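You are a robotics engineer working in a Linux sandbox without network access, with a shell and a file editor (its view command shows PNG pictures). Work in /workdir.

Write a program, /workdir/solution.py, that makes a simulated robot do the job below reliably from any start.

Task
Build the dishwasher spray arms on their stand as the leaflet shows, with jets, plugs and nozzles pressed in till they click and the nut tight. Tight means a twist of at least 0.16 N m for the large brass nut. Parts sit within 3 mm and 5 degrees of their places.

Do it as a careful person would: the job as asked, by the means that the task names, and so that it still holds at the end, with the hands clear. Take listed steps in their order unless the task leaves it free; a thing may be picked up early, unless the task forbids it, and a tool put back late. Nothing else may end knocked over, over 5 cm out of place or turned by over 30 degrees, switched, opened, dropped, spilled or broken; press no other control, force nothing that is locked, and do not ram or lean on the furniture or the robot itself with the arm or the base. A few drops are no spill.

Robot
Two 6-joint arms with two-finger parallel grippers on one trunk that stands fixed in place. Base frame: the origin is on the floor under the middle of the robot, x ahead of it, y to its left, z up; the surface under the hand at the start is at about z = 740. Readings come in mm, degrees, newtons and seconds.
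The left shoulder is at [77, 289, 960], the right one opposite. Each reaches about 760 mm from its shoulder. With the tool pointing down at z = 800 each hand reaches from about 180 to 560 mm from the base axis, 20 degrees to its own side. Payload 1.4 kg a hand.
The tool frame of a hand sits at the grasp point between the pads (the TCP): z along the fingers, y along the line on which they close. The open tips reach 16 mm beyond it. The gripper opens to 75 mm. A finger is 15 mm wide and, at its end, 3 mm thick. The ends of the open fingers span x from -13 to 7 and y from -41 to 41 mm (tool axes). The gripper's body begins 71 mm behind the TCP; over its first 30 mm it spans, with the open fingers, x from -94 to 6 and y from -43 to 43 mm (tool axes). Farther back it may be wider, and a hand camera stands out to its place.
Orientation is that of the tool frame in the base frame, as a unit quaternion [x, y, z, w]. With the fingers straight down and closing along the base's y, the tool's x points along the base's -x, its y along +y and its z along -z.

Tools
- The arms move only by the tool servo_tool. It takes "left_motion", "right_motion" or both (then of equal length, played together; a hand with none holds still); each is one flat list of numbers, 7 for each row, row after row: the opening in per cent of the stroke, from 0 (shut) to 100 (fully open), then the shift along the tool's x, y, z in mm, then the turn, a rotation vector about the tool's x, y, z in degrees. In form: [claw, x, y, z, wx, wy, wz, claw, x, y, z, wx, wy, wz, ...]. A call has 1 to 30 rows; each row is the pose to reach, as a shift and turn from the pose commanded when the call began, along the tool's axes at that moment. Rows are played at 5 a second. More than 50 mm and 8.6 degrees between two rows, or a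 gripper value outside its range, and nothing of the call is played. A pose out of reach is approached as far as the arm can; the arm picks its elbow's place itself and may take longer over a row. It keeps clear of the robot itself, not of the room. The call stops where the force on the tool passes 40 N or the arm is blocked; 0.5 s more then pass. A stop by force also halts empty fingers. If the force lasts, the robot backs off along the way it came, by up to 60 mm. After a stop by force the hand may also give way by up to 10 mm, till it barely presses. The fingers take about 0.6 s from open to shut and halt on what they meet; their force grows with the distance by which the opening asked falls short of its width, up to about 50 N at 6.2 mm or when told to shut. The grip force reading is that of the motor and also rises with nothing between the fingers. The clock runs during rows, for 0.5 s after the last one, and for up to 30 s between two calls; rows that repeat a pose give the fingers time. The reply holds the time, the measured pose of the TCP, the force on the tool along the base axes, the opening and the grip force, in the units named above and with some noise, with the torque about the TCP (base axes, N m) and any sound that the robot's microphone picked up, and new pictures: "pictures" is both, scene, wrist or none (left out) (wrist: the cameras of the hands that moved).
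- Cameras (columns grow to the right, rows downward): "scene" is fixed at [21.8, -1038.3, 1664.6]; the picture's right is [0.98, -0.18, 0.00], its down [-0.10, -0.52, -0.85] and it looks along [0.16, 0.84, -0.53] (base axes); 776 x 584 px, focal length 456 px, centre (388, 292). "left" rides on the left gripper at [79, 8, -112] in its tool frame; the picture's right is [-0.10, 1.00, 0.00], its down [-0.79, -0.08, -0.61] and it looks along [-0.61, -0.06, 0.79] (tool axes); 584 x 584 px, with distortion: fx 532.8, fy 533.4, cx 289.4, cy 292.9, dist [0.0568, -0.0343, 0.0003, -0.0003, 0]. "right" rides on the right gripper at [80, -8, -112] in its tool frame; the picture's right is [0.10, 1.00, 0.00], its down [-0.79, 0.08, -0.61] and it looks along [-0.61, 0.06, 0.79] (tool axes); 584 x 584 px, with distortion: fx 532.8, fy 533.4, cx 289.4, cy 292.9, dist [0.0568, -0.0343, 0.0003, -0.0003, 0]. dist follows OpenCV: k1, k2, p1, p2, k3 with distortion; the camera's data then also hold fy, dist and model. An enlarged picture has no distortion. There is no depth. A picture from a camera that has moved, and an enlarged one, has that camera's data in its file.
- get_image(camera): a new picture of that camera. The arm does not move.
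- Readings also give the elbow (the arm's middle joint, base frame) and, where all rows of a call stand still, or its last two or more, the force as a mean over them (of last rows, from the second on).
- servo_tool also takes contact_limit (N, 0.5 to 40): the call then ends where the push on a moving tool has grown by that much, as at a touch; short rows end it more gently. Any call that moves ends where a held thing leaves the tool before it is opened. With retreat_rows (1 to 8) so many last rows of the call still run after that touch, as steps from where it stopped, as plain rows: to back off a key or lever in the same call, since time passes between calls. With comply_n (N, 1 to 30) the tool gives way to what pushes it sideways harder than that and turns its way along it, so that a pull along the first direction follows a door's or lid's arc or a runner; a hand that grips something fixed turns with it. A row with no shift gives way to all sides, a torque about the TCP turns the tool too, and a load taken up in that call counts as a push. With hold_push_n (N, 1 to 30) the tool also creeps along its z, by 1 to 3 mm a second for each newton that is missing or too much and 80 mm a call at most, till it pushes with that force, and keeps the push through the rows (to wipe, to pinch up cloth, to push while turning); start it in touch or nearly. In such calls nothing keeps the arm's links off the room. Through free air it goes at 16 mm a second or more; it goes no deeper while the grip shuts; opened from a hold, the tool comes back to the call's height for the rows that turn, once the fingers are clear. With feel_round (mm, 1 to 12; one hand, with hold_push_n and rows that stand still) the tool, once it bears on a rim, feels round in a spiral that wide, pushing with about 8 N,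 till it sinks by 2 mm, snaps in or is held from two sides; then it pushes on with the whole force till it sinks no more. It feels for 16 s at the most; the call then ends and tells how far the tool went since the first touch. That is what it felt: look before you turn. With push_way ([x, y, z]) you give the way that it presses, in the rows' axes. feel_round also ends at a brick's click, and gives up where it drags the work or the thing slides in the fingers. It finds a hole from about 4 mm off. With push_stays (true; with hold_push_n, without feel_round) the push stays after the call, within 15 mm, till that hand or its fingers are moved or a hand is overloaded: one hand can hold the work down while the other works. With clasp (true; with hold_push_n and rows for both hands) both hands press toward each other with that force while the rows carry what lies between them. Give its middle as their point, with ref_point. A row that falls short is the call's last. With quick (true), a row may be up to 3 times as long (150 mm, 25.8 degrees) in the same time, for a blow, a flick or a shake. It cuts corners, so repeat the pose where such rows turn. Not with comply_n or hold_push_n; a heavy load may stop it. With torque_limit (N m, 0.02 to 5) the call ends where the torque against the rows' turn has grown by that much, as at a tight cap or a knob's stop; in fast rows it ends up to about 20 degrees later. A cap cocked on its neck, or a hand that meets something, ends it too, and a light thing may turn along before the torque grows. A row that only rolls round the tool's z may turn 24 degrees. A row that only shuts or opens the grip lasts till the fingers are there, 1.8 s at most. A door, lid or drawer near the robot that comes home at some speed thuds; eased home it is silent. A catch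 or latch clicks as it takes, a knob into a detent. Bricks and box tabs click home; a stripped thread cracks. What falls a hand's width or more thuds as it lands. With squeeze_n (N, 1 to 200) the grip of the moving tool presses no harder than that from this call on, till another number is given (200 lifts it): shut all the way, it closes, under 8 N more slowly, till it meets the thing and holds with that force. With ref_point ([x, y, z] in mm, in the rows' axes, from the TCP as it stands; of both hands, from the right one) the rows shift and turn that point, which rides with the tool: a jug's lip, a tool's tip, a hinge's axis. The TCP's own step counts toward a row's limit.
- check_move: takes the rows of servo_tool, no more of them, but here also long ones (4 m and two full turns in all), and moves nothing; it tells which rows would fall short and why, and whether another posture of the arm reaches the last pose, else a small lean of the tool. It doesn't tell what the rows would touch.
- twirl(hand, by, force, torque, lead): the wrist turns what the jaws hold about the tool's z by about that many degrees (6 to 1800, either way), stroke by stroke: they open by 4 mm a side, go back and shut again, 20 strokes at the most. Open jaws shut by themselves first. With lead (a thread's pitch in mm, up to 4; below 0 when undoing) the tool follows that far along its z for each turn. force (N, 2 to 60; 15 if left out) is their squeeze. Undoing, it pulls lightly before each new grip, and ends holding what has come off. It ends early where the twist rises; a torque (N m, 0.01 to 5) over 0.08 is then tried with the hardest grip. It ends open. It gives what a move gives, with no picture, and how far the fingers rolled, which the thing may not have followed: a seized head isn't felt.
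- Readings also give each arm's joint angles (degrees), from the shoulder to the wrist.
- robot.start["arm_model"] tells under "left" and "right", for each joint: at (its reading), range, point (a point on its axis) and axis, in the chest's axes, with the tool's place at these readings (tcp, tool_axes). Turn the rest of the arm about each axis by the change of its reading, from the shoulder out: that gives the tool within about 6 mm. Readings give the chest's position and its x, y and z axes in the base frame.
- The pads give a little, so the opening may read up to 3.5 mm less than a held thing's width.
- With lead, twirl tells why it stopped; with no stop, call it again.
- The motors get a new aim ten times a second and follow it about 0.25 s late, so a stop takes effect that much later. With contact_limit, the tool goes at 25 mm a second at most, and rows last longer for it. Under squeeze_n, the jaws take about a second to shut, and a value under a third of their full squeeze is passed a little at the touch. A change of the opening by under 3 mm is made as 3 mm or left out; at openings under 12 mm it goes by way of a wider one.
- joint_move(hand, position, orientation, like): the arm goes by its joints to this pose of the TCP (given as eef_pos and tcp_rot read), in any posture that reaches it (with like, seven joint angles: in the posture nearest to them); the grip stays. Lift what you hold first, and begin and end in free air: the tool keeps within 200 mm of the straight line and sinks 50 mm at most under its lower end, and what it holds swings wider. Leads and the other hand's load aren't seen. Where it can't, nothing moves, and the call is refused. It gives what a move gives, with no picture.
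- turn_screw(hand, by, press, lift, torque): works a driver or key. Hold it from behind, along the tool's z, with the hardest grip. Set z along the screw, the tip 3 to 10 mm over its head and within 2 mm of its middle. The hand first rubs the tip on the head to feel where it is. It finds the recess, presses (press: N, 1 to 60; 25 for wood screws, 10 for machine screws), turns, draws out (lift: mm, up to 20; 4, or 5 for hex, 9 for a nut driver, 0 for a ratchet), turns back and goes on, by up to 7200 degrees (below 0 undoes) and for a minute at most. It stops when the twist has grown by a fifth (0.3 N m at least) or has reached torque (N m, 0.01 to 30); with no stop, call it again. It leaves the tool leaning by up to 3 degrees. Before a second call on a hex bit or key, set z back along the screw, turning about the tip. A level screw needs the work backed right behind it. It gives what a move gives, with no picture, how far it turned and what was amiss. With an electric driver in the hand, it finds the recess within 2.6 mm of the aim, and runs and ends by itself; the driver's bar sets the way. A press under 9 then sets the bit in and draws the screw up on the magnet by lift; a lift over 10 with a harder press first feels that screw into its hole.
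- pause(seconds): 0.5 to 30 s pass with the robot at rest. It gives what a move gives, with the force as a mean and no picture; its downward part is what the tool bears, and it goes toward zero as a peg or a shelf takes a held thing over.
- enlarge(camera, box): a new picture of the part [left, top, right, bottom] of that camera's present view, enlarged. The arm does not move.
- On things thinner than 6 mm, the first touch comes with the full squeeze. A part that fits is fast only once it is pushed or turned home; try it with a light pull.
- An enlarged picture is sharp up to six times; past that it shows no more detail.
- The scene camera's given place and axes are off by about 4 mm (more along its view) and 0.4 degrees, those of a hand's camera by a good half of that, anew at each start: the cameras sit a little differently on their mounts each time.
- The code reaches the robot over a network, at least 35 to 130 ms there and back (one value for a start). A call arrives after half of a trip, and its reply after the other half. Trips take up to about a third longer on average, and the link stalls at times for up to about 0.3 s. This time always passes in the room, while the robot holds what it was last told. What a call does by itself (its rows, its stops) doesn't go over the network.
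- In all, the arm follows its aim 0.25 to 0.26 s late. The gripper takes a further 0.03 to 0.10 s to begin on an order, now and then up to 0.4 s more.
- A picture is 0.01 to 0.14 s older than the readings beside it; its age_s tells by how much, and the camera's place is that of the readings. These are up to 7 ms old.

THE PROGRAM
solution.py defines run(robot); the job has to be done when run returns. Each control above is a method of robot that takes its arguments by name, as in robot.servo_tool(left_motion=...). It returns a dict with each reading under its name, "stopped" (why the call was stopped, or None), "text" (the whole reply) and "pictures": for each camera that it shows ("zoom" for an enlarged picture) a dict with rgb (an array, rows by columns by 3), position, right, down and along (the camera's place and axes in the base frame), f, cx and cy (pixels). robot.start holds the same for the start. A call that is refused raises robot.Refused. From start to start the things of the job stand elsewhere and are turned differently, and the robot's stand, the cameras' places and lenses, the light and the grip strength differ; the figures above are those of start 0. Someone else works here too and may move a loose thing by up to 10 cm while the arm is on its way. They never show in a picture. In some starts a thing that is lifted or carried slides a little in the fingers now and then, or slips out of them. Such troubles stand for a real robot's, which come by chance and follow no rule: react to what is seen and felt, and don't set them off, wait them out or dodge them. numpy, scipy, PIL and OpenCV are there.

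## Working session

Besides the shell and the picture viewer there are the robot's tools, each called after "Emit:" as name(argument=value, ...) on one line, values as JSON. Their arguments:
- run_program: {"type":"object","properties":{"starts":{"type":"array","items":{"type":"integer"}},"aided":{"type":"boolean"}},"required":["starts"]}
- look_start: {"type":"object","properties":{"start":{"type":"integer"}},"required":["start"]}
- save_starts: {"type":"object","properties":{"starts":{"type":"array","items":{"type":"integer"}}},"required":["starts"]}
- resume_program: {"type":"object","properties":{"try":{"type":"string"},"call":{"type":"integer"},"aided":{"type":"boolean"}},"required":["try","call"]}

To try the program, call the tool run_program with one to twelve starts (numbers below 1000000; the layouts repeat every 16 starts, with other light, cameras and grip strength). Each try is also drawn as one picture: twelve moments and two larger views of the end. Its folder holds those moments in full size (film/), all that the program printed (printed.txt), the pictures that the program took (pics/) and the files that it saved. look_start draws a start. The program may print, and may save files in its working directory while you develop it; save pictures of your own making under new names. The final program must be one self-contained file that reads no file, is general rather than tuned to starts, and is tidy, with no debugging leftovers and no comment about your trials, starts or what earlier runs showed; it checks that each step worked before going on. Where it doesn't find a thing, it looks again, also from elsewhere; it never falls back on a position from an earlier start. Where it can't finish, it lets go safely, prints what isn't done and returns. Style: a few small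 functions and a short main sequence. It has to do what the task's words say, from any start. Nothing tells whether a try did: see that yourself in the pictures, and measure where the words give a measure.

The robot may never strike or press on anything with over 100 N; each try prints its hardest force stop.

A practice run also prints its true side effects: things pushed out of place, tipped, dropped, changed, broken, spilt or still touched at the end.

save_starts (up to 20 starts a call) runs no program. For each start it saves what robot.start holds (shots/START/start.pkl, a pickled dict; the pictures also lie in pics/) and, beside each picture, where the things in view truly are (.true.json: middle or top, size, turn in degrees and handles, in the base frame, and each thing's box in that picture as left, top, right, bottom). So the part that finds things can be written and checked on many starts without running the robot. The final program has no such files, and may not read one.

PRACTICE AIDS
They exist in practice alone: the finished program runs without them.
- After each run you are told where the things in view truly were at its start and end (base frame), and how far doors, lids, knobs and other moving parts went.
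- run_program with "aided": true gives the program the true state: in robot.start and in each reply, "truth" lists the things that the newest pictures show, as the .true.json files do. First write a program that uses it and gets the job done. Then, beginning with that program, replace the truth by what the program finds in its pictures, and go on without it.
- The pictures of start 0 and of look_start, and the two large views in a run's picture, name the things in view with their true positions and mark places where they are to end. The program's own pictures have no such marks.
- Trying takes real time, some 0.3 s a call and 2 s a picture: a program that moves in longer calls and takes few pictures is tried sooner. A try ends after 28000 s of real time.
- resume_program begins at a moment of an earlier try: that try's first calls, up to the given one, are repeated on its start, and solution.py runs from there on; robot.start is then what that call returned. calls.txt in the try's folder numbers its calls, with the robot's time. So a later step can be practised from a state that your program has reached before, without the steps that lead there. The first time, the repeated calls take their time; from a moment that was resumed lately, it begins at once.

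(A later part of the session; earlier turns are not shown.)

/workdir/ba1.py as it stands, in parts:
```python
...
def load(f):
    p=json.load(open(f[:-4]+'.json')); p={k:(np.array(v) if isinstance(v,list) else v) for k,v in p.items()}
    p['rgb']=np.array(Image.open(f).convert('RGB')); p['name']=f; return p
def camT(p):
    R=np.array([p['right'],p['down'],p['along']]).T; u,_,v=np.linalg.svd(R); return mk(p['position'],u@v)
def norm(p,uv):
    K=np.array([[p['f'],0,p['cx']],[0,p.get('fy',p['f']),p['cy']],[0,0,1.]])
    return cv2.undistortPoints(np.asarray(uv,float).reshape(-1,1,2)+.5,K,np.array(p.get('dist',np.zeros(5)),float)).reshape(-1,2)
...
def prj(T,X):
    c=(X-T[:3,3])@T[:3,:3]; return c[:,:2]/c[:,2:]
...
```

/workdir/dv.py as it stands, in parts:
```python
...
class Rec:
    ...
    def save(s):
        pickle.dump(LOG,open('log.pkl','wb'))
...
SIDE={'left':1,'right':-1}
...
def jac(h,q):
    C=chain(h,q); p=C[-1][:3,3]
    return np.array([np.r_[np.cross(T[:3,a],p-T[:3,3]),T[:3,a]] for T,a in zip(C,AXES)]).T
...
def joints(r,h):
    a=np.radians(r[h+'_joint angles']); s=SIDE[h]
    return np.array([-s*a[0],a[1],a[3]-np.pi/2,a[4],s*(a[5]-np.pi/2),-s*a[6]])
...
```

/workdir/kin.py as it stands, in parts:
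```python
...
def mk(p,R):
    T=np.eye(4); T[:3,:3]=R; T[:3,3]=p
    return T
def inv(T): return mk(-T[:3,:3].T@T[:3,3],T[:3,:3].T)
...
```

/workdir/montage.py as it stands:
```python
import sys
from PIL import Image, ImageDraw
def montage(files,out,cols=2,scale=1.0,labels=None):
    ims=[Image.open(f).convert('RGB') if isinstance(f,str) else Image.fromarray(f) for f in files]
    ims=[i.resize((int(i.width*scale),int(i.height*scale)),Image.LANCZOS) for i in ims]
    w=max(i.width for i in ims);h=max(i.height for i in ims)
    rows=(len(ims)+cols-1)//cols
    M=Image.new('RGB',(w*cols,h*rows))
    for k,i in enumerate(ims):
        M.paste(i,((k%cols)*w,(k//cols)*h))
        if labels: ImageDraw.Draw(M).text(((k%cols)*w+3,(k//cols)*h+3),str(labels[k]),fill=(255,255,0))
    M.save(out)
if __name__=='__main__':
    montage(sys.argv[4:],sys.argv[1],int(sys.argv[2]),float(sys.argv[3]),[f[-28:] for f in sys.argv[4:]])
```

Emit:
run_program(starts=[15,31,3])

```text
start 15: the program ran to its end; ended at 37 s after 22 calls; force stops 0; side effects: none; picture: runs/006_start15/film.png
truly, at the start (base frame, mm): spray arm stand middle [518.0, -52.0, 812.0], turned -98.0 degrees; white bearing ring middle [333.0, -333.0, 745.0], turned 179.0 degrees; steel wash arm middle [388.0, 2.0, 765.0], turned -88.0 degrees; orange spacer middle [427.0, -430.0, 755.0], turned 133.0 degrees; green rinse arm middle [325.0, -1.0, 762.0], turned -88.0 degrees; white bearing ring middle [534.0, -448.0, 745.0], turned -89.0 degrees; blue wash jet middle [398.0, 222.0, 756.0], turned 62.0 degrees; blue wash jet middle [486.0, 352.0, 756.0], turned 74.0 degrees; blue wash jet middle [348.0, 227.0, 750.0], turned 148.0 degrees; blue wash jet middle [396.0, 351.0, 756.0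], turned -2.0 degrees; blue wash jet middle [490.0, 212.0, 756.0], turned 123.0 degrees; blue wash jet middle [576.0, 395.0, 748.0], turned -92.0 degrees; red end plug middle [528.0, 382.0, 758.0], turned -116.0 degrees; red end plug middle [447.0, 377.0, 758.0], turned -86.0 degrees; yellow rinse nozzle middle [571.0, -305.0, 755.0], turned 163.0 degrees; yellow rinse nozzle middle [427.0, -262.0, 755.0], turned 138.0 degrees
truly, at the end (base frame, mm): spray arm stand middle [518.0, -52.0, 812.0], turned -98.0 degrees; white bearing ring middle [333.0, -333.0, 745.0], turned 179.0 degrees; steel wash arm middle [388.0, 2.0, 765.0], turned -88.0 degrees; orange spacer middle [427.0, -430.0, 755.0], turned 133.0 degrees; green rinse arm middle [325.0, -1.0, 762.0], turned -88.0 degrees; white bearing ring middle [534.0, -448.0, 745.0], turned -89.0 degrees; blue wash jet middle [398.0, 222.0, 756.0], turned 62.0 degrees; blue wash jet middle [486.0, 352.0, 756.0], turned 74.0 degrees; blue wash jet middle [348.0, 227.0, 750.0], turned 148.0 degrees; blue wash jet middle [396.0, 351.0, 756.0], turned -2.0 degrees; blue wash jet middle [490.0, 212.0, 756.0], turned 123.0 degrees; blue wash jet middle [576.0, 395.0, 748.0], turned -92.0 degrees; red end plug middle [528.0, 382.0, 758.0], turned -116.0 degrees; red end plug middle [447.0, 377.0, 758.0], turned -86.0 degrees; yellow rinse nozzle middle [571.0, -305.0, 755.0], turned 163.0 degrees; yellow rinse nozzle middle [427.0, -262.0, 755.0], turned 138.0 degrees
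/workdir/runs/006_start15

start 31: the program ran to its end; ended at 201 s after 115 calls; force stops 0; side effects: none; picture: runs/006_start31/film.png
truly, at the start (base frame, mm): spray arm stand middle [518.0, -52.0, 812.0], turned -98.0 degrees; white bearing ring middle [333.0, -333.0, 745.0], turned 179.0 degrees; steel wash arm middle [388.0, 2.0, 765.0], turned -88.0 degrees; orange spacer middle [427.0, -430.0, 755.0], turned 133.0 degrees; green rinse arm middle [325.0, -1.0, 762.0], turned -88.0 degrees; white bearing ring middle [534.0, -448.0, 745.0], turned -89.0 degrees; blue wash jet middle [398.0, 222.0, 756.0], turned 62.0 degrees; blue wash jet middle [486.0, 352.0, 756.0], turned 74.0 degrees; blue wash jet middle [348.0, 227.0, 750.0], turned 148.0 degrees; blue wash jet middle [396.0, 351.0, 756.0], turned -2.0 degrees; blue wash jet middle [490.0, 212.0, 756.0], turned 123.0 degrees; blue wash jet middle [576.0, 395.0, 748.0], turned -92.0 degrees; red end plug middle [528.0, 382.0, 758.0], turned -116.0 degrees; red end plug middle [447.0, 377.0, 758.0], turned -86.0 degrees; yellow rinse nozzle middle [571.0, -305.0, 755.0], turned 163.0 degrees; yellow rinse nozzle middle [427.0, -262.0, 755.0], turned 138.0 degrees
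truly, at the end (base frame, mm): spray arm stand middle [518.0, -52.0, 812.0], turned -98.0 degrees; white bearing ring middle [333.0, -333.0, 745.0], turned 179.0 degrees; steel wash arm middle [388.0, 2.0, 765.0], turned -88.0 degrees; orange spacer middle [427.0, -430.0, 755.0], turned 133.0 degrees; green rinse arm middle [325.0, -1.0, 762.0], turned -88.0 degrees; white bearing ring middle [534.0, -448.0, 745.0], turned -89.0 degrees; blue wash jet middle [398.0, 222.0, 756.0], turned 62.0 degrees; blue wash jet middle [486.0, 352.0, 756.0], turned 74.0 degrees; blue wash jet middle [348.0, 227.0, 750.0], turned 148.0 degrees; blue wash jet middle [396.0, 351.0, 756.0], turned -2.0 degrees; blue wash jet middle [490.0, 212.0, 756.0], turned 123.0 degrees; blue wash jet middle [576.0, 395.0, 748.0], turned -92.0 degrees; red end plug middle [528.0, 382.0, 758.0], turned -116.0 degrees; red end plug middle [447.0, 377.0, 758.0], turned -86.0 degrees; yellow rinse nozzle middle [571.0, -305.0, 755.0], turned 163.0 degrees; yellow rinse nozzle middle [427.0, -262.0, 755.0], turned 138.0 degrees
/workdir/runs/006_start31

start 3: the program ran to its end; ended at 199 s after 115 calls; force stops 0; side effects: none; picture: runs/006_start3/film.png
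truly, at the start (base frame, mm): spray arm stand middle [590.0, 118.0, 812.0], turned -79.0 degrees; white bearing ring middle [518.0, -59.0, 753.0], turned 151.0 degrees; steel wash arm middle [448.0, 128.0, 765.0], turned -93.0 degrees; orange spacer middle [451.0, -286.0, 753.0], turned 12.0 degrees; green rinse arm middle [385.0, 131.0, 762.0], turned -93.0 degrees; white bearing ring middle [372.0, -110.0, 745.0], turned -27.0 degrees; blue wash jet middle [501.0, 514.0, 756.0], turned 135.0 degrees; blue wash jet middle [416.0, 486.0, 748.0], turned 75.0 degrees; blue wash jet middle [567.0, 562.0, 748.0], turned -7.0 degrees; blue wash jet middle [494.0, 381.0, 756.0], turned 135.0 degrees; blue wash jet middle [392.0, 411.0, 748.0], turned -72.0 degrees; red end plug middle [460.0, 455.0, 761.0], turned -90.0 degrees; red end plug middle [565.0, 344.0, 759.0], turned 170.0 degrees; yellow rinse nozzle middle [372.0, -201.0, 747.0], turned -109.0 degrees; yellow rinse nozzle middle [384.0, -168.0, 747.0], turned -132.0 degrees; yellow rinse nozzle middle [523.0, -125.0, 755.0], turned -110.0 degrees
truly, at the end (base frame, mm): spray arm stand middle [590.0, 118.0, 812.0], turned -79.0 degrees; white bearing ring middle [518.0, -59.0, 753.0], turned 151.0 degrees; steel wash arm middle [448.0, 128.0, 765.0], turned -93.0 degrees; orange spacer middle [451.0, -286.0, 753.0], turned 12.0 degrees; green rinse arm middle [385.0, 131.0, 762.0], turned -93.0 degrees; white bearing ring middle [372.0, -110.0, 745.0], turned -27.0 degrees; blue wash jet middle [501.0, 514.0, 756.0], turned 135.0 degrees; blue wash jet middle [416.0, 486.0, 748.0], turned 75.0 degrees; blue wash jet middle [567.0, 562.0, 748.0], turned -7.0 degrees; blue wash jet middle [494.0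, 381.0, 756.0], turned 135.0 degrees; blue wash jet middle [392.0, 411.0, 748.0], turned -72.0 degrees; red end plug middle [460.0, 455.0, 761.0], turned -90.0 degrees; red end plug middle [565.0, 344.0, 759.0], turned 170.0 degrees; large brass nut middle [506.0, -191.0, 755.0], turned -146.0 degrees; rinse nozzle board middle [517.0, -153.0, 750.0], turned -89.0 degrees; spray arm leaflet middle [806.0, 236.0, 873.0], turned -89.0 degrees
/workdir/runs/006_start3
```

```bash
cd /workdir; ls runs; R=$(ls -d runs/006_start15); ls $R/pics/*.png | xargs -n1 basename | tr '\n' ' '; python montage.py v/a.png 3 0.7 $(ls $R/pics/*zoom.png | head -9)
```

```text
002_start1
003_start15
004_start15
005_start15
005_start31
006_start15
006_start3
006_start31
000_left.png 000_right.png 000_scene.png 002_zoom.png 004_zoom.png 006_zoom.png 009_zoom.png 010_zoom.png 012_zoom.png 015_zoom.png 016_zoom.png 018_zoom.png 021_left.png 021_right.png 022_zoom.png 023_left.png 023_right.png 024_zoom.png 025_left.png 025_right.png 027_left.png 027_right.png 
```

View /workdir/v/a.png

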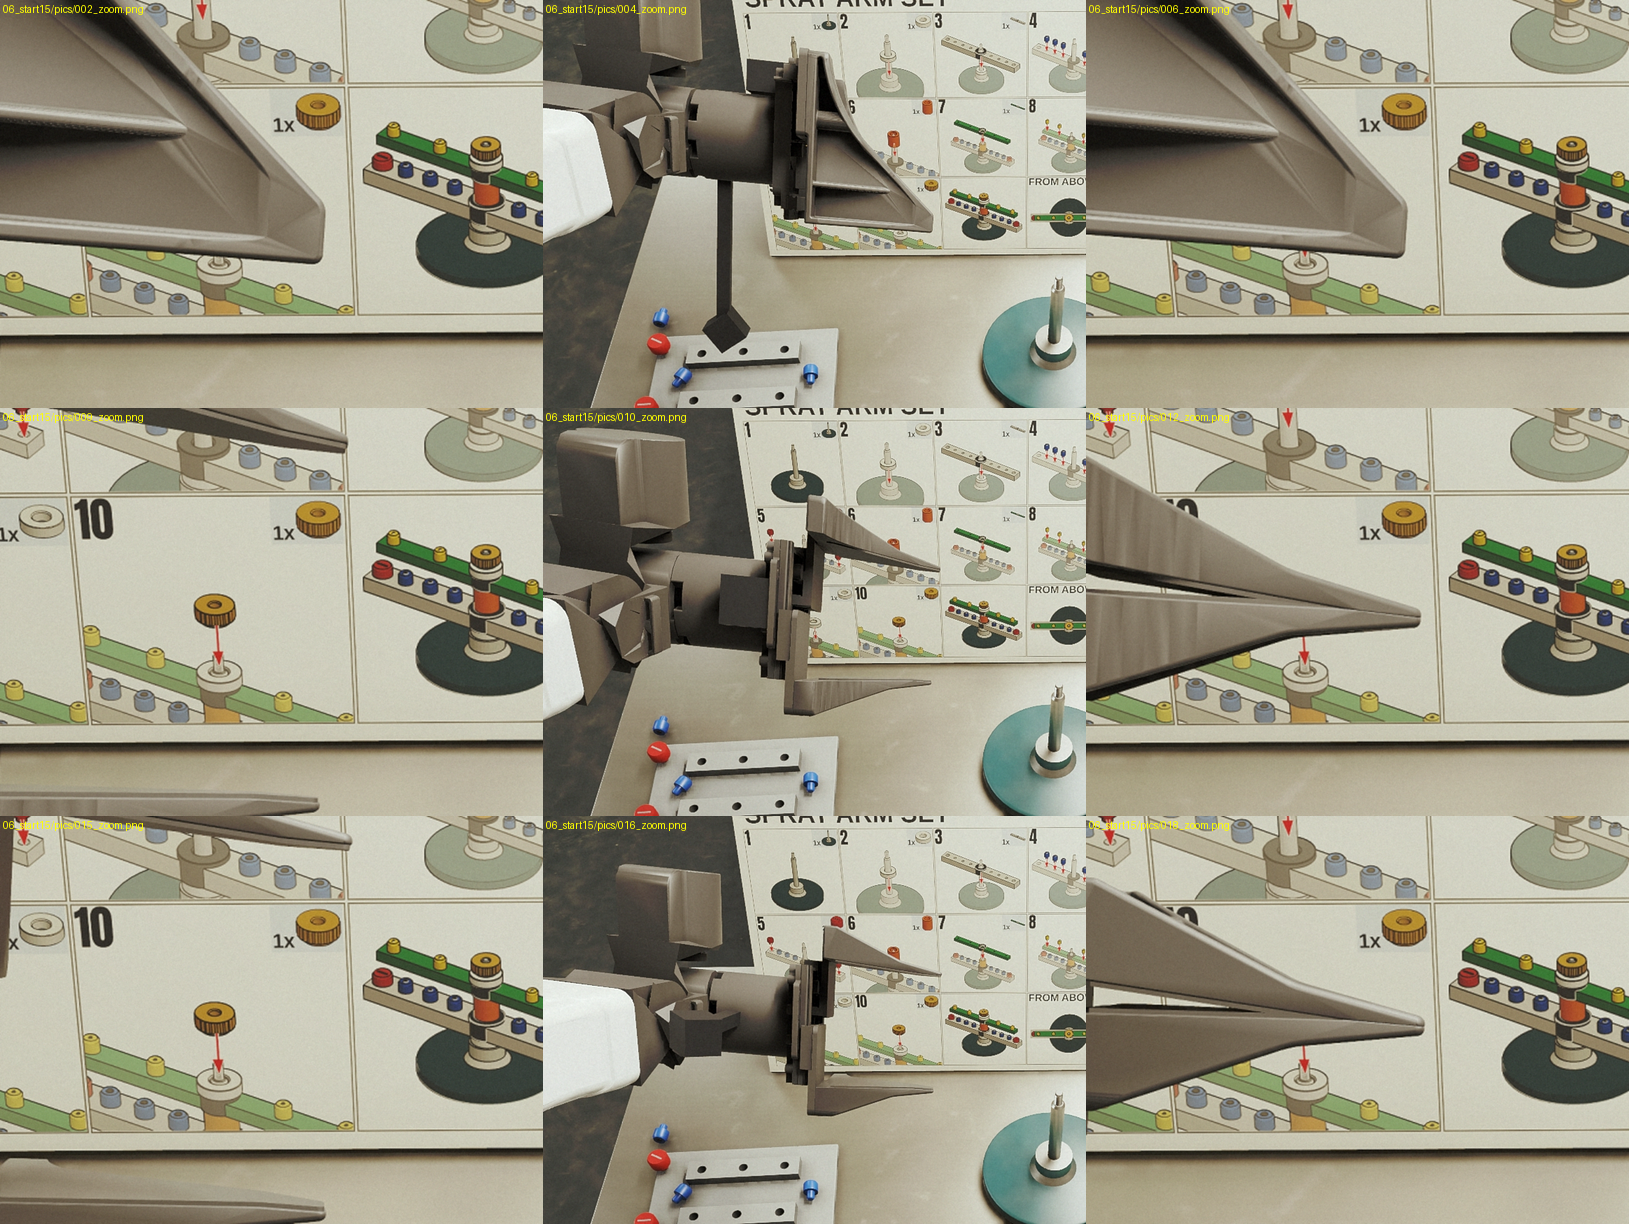

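```bash
cd /workdir; R=runs/006_start15/pics; python montage.py v/a.png 4 0.7 $R/021_left.png $R/022_zoom.png $R/023_left.png $R/024_zoom.png $R/021_right.png $R/025_left.png $R/025_right.png $R/027_right.png
cat > fr.py <<'EOF'
from dv import *
from PIL import Image,ImageDraw
im=Image.new('RGB',(1500,760),'white'); D=ImageDraw.Draw(im)
row=0
for run in ['006_start31','006_start3']:
  L=pickle.load(open(f'runs/{run}/log.pkl','rb'))
  for h in SIDE:
    Q=[];C=[];F=[]
    for n,k,o in L[1:]:
        Q.append(joints(o,h)); C.append(o['qc'][h][-1]); F.append(jac(h,Q[-1]).T@np.r_[np.array(o.get(h+'_mean force',o[h+'_wrist_force']))/1000,o[h+'_moment']])
    Q=np.degrees(Q);C=np.degrees(C);F=np.array(F); E=(C-Q)[1:]; M=np.diff(Q,axis=0); F=F[1:]
    print(run,h)
    for j in range(6):
        up=M[:,j]>.25; dn=M[:,j]<-.25
        k=np.polyfit(np.radians(E[:,j]),F[:,j],1)
        print('  j',j,'up %.2f+-%.2f dn %.2f+-%.2f  kp %.1f'%(np.median(E[up,j]),E[up,j].std(),np.median(E[dn,j]),E[dn,j].std(),k[0]),'by posture',[ (np.round(np.median(E[i*23:i*23+22,j][up[i*23:i*23+22]]),2).item(),np.round(np.median(E[i*23:i*23+22,j][dn[i*23:i*23+22]]),2).item()) for i in range(5)])
        x0=j*250+125;y0=row*190+95
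        D.line([x0-120,y0,x0+120,y0],fill='gray');D.line([x0,y0-90,x0,y0+90],fill='gray')
        for i,(m,e) in enumerate(zip(M[:,j],E[:,j])):
            x=x0+np.clip(m,-2.9,2.9)*40;y=y0-e*40;D.ellipse([x-2,y-2,x+2,y+2],fill=['red','blue','green','orange','black'][min(4,(i+1)//23)])
    row+=1
im.save('v/b.png')
EOF
python fr.py 2>/dev/null
```

```text
006_start31 left
  j 0 up 0.31+-0.16 dn -0.24+-0.17  kp -33.2 by posture [(0.3, -0.24), (0.26, -0.34), (0.22, -0.4), (0.45, -0.14), (0.32, -0.14)]
  j 1 up 1.18+-0.29 dn -1.60+-0.36  kp 0.4 by posture [(0.8, -1.77), (1.36, -1.95), (1.3, -1.81), (0.7, -1.2), (1.23, -2.18)]
  j 2 up 0.90+-0.25 dn -0.98+-0.36  kp -81.1 by posture [(1.06, -0.98), (0.61, -0.75), (0.79, -0.86), (1.05, -0.55), (0.83, -1.16)]
  j 3 up 1.09+-0.28 dn -1.47+-0.19  kp -16.0 by posture [(1.1, -1.19), (1.17, -1.59), (1.09, -1.54), (0.9, -1.6), (1.51, -1.46)]
  j 4 up 0.87+-0.16 dn -0.92+-0.19  kp -3.0 by posture [(0.71, -0.98), (0.83, -0.69), (1.0, -0.77), (0.75, -0.92), (0.85, -0.76)]
  j 5 up 0.90+-0.23 dn -0.83+-0.15  kp -5.8 by posture [(1.04, -0.71), (0.95, -0.98), (0.79, -0.99), (1.07, -0.73), (0.77, -0.88)]
006_start31 right
  j 0 up 0.35+-0.18 dn -0.37+-0.19  kp -40.1 by posture [(0.35, -0.46), (0.25, -0.48), (0.35, -0.29), (0.31, -0.45), (0.46, -0.3)]
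  j 1 up 1.20+-0.43 dn -1.32+-0.32  kp -3.5 by posture [(1.02, -1.44), (1.44, -1.76), (0.98, -1.35), (0.38, -0.93), (1.45, nan)]
  j 2 up 0.95+-0.39 dn -0.94+-0.49  kp -70.5 by posture [(0.82, nan), (0.55, -0.79), (0.87, -1.3), (1.05, -1.0), (1.11, -0.83)]
  j 3 up 0.94+-0.31 dn -1.03+-0.34  kp -9.7 by posture [(0.86, -1.04), (0.95, -1.03), (0.92, -1.18), (1.18, -1.28), (1.01, -1.0)]
  j 4 up 1.08+-0.14 dn -1.01+-0.15  kp -3.9 by posture [(1.15, -0.98), (1.03, -1.01), (1.17, -0.98), (1.14, -0.96), (0.94, -1.18)]
  j 5 up 0.84+-0.20 dn -0.68+-0.18  kp -5.8 by posture [(0.62, -0.7), (0.84, -0.63), (0.85, -0.75), (0.83, -0.79), (1.05, -0.64)]
006_start3 left
  j 0 up 0.24+-0.16 dn -0.37+-0.15  kp -33.6 by posture [(0.3, -0.38), (0.03, -0.35), (0.22, -0.42), (0.1, -0.49), (0.24, -0.38)]
  j 1 up 1.29+-0.25 dn -1.75+-0.33  kp -5.8 by posture [(1.26, -1.53), (1.5, -2.07), (1.06, -1.78), (0.86, -1.28), (1.44, -1.85)]
  j 2 up 0.88+-0.31 dn -1.13+-0.22  kp -72.5 by posture [(0.8, -1.06), (0.98, -0.98), (0.53, -1.0), (1.04, -1.15), (0.62, -0.95)]
  j 3 up 1.35+-0.24 dn -1.45+-0.29  kp 0.7 by posture [(1.3, -1.34), (1.6, -1.6), (1.35, -1.24), (1.29, -1.68), (1.44, -1.4)]
  j 4 up 1.16+-0.22 dn -1.10+-0.15  kp -4.6 by posture [(1.09, -1.08), (1.15, -0.93), (1.18, -1.2), (1.27, -1.01), (1.04, -1.21)]
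  j 5 up 0.76+-0.13 dn -0.74+-0.15  kp -3.5 by posture [(0.77, -0.78), (0.7, -0.61), (0.69, -0.72), (0.69, -0.73), (0.83, -0.73)]
006_start3 right
  j 0 up 0.39+-0.13 dn -0.25+-0.16  kp -34.9 by posture [(0.45, -0.36), (0.38, -0.18), (0.24, -0.07), (0.49, -0.3), (0.38, -0.25)]
  j 1 up 1.25+-0.31 dn -1.47+-0.38  kp -4.9 by posture [(0.84, -1.47), (1.35, nan), (1.02, -1.64), (0.66, -0.89), (1.44, nan)]
  j 2 up 0.81+-0.17 dn -1.18+-0.17  kp -80.1 by posture [(0.8, -1.14), (0.85, -1.34), (0.6, -1.14), (0.86, -1.31), (0.89, -1.23)]
  j 3 up 1.43+-0.23 dn -1.42+-0.24  kp -4.3 by posture [(1.26, -1.3), (1.44, -1.45), (1.29, -1.05), (1.42, nan), (1.83, -1.62)]
  j 4 up 0.90+-0.18 dn -1.12+-0.12  kp -1.8 by posture [(1.06, -1.2), (0.79, -1.24), (0.95, -1.1), (0.9, -1.08), (0.75, -0.98)]
  j 5 up 0.64+-0.15 dn -0.64+-0.14  kp -4.7 by posture [(0.53, -0.79), (0.68, -0.59), (0.76, -0.57), (0.52, -0.62), (0.6, -0.71)]
```

View /workdir/v/a.png

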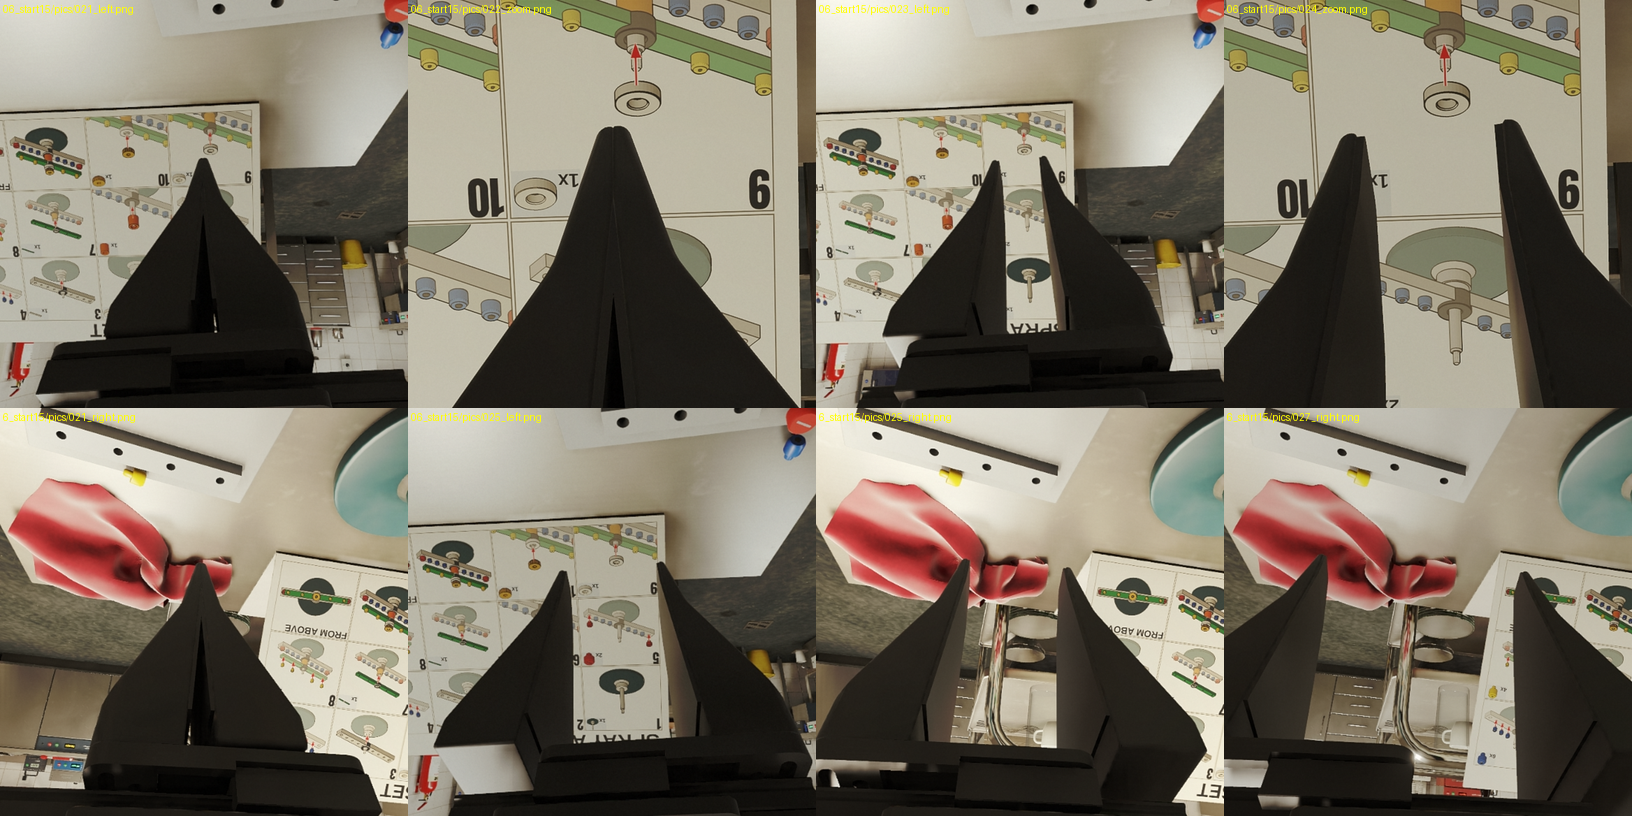

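View /workdir/v/b.png

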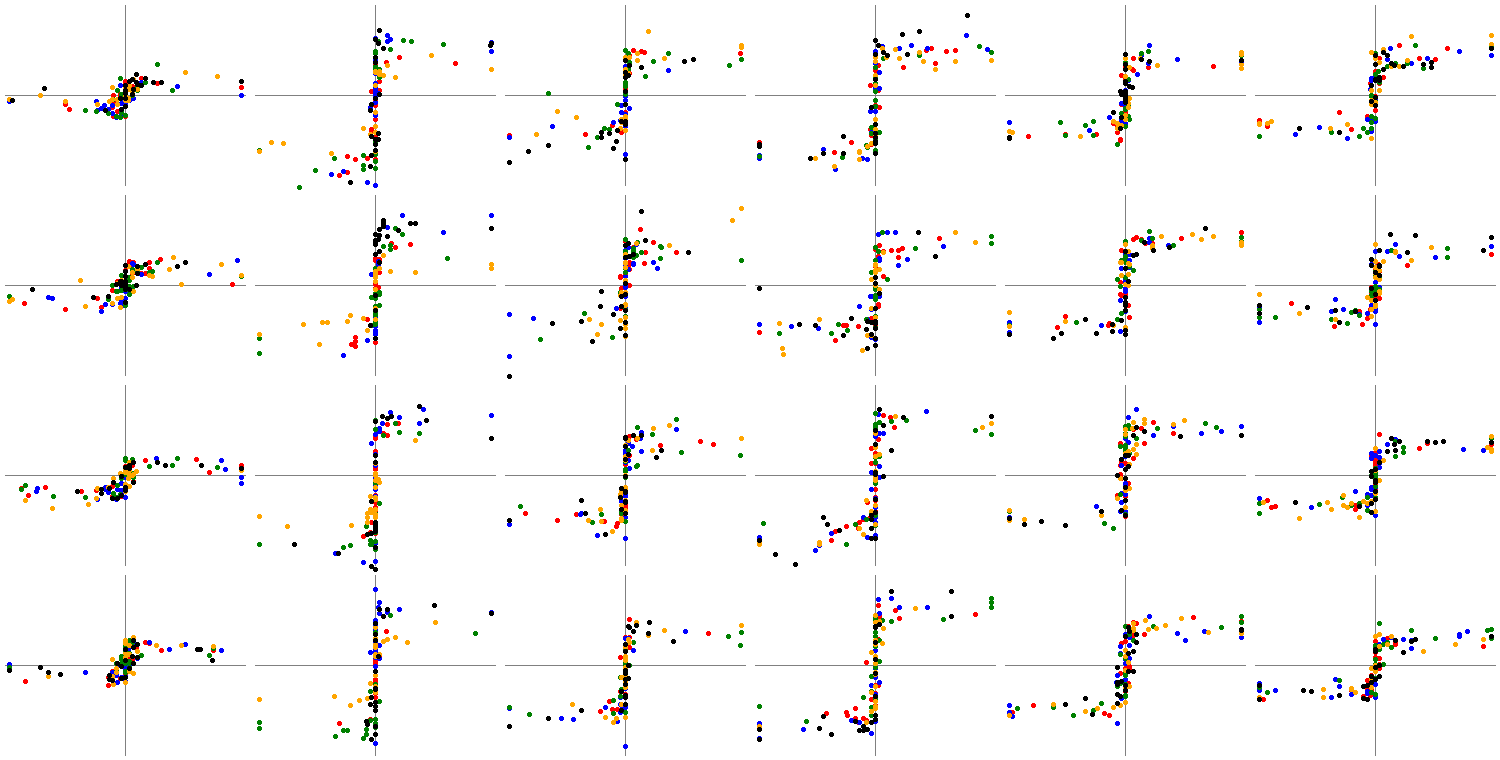

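```bash
cd /workdir; cat > t.py <<'EOF'
from ba1 import *
for h in SIDE:
    Ms=[]
    for s in range(16):
        d=pickle.load(open(f'shots/{s}/start.pkl','rb')); m=d['arm_model'][h]
        T=mk(np.array(m['tcp'])+[0,0,960],np.array(m['tool_axes']).T); Ms.append(inv(T)@camT(d['pictures'][h]))
    Ms=np.array(Ms); print(h,Ms[:,:3,3].mean(0),Ms[:,:3,3].std(0),Rot.from_matrix(Ms[:,:3,:3]).as_euler('ZYX',degrees=True).mean(0),Rot.from_matrix(Ms[:,:3,:3]).as_euler('ZYX',degrees=True).std(0))
    print([ (lambda p:(p['f'],p['cx'],p['cy']))(pickle.load(open(f'shots/{s}/start.pkl','rb'))['pictures'][h]) for s in range(0,16,5)])
    out=[];crops=[]
    for s in range(16):
        d=pickle.load(open(f'shots/{s}/start.pkl','rb')); p=d['pictures'][h]
        g=cv2.resize(p['rgb'].mean(2).astype(np.float32),None,fx=4,fy=4,interpolation=cv2.INTER_CUBIC)
        pts=[]
        for u,v in ([(148,238),(434,213)] if h=='left' else [(150,210),(434,236)]):
            w=g[(v-25)*4:(v+25)*4,(u-25)*4:(u+25)*4]; crops.append(np.dstack([np.clip(w,0,255).astype(np.uint8)]*3))
            bg=np.median(w[:60]); fg=np.percentile(w[-30:],10)
            n,lab=cv2.connectedComponents((w<(bg+fg)/2).astype(np.uint8)); k=np.bincount(lab[-1][lab[-1]>0],minlength=1).argmax()
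            yy,xx=np.nonzero(lab==k)
            if bg-fg<40 or yy.min()<10: pts=None;break
            pts.append([(xx[yy<yy.min()+12].mean()+.5)/4-.5+u-25,yy.min()/4-.5+v-25])
        if pts:
            n=norm(p,pts); dd=np.c_[n,[1,1]]@Ms[s][:3,:3].T; c=Ms[s][:3,3]
            r=least_squares(lambda x:np.r_[prj(Ms[s],np.array([[x[0],x[1]-38.4,x[2]],[x[0],x[1]+38.4,x[2]]]))-n].ravel()*533,[7,0,10])
            out.append(r.x); print(s,np.array(pts).ravel(),r.x,r.fun)
    print(np.median(out,0),np.std(out,0))
from montage import montage
montage(crops[:24],'v/a.png',12,.6)
EOF
python t.py
```

```text
left [  79.47    7.8  -112.66] [0.37 0.41 0.12] [ 95.61   0.01 -37.72] [0.05 0.03 0.06]
[(532.8, 289.4, 292.9), (532.8, 289.4, 292.9), (532.8, 289.4, 292.9), (532.8, 289.4, 292.9)]
0 [146.54 237.   438.46 210.25] [8.24 0.59 9.36] [-0.07 -0.87  0.07  0.84]
1 [137.44 235.   427.15 211.  ] [ 8.29 -1.18 10.23] [ 0.05  0.56 -0.05 -0.54]
2 [147.5  222.75 453.68 201.  ] [13.44  4.41  5.38] [ 0.2   2.3  -0.19 -2.23]
5 [154.   241.25 443.4  217.  ] [5.87 2.13 9.34] [ 0.02  0.21 -0.02 -0.2 ]
8 [159.43 233.25 455.61 202.25] [9.63 4.67 8.48] [-0.22 -2.49  0.21  2.41]
9 [150.09 238.75 443.11 213.  ] [7.39 2.46 8.47] [-0.01 -0.15  0.01  0.14]
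12 [145.98 227.5  440.73 202.  ] [11.13  1.36  9.56] [-0.01 -0.1   0.01  0.09]
13 [141.45 236.   431.14 212.25] [7.71 0.19 9.98] [ 0.05  0.61 -0.05 -0.59]
14 [136.77 235.5  433.5  211.5 ] [ 9.91 -0.54  7.14] [ 0.07  0.83 -0.07 -0.8 ]
[8.29 1.36 9.34] [2.12 1.94 1.46]
right [  79.5    -7.78 -111.69] [0.52 0.52 0.11] [ 84.42   0.01 -37.72] [0.05 0.03 0.06]
[(532.8, 289.4, 292.9), (532.8, 289.4, 292.9), (532.8, 289.4, 292.9), (532.8, 289.4, 292.9)]
1 [143.93 213.   436.48 238.75] [ 7.45 -0.39  9.38] [-0.05  0.64  0.05 -0.66]
2 [148.61 206.25 430.89 230.5 ] [ 7.1  -0.47 15.22] [ 0.01 -0.08 -0.01  0.09]
3 [149.07 215.75 430.9  240.75] [ 5.    1.09 13.53] [-0.03  0.3   0.03 -0.31]
4 [149.54 202.25 437.69 227.25] [ 8.75  1.23 13.27] [-0.    0.06  0.01 -0.06]
5 [146.71 211.   422.57 233.75] [ 4.13 -0.4  17.41] [ 0.03 -0.36 -0.03  0.37]
7 [142.12 210.75 428.81 235.5 ] [ 7.76 -0.93 12.61] [-0.02  0.24  0.02 -0.25]
8 [135.16 217.75 422.17 241.75] [ 5.44 -1.93 11.17] [-0.01  0.07  0.01 -0.08]
9 [136.33 218.25 427.87 241.75] [ 7.37 -1.54  9.4 ] [ 0.03 -0.37 -0.03  0.38]
11 [142.27 216.   423.04 240.75] [ 4.88 -1.09 14.26] [-0.04  0.42  0.04 -0.43]
12 [148.41 209.75 446.98 231.25] [10.07  1.92  8.14] [ 0.18 -2.09 -0.19  2.16]
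13 [128.83 205.25 430.4  232.5 ] [12.05 -3.14  7.32] [-0.07  0.79  0.07 -0.82]
14 [152.89 206.5  436.68 230.5 ] [ 7.11  0.4  14.42] [ 0.   -0.06 -0.    0.06]
15 [138.96 208.5  420.64 232.5 ] [ 6.8  -1.89 15.39] [ 0.   -0.04 -0.    0.05]
[ 7.11 -0.47 13.27] [2.1  1.38 2.98]
```

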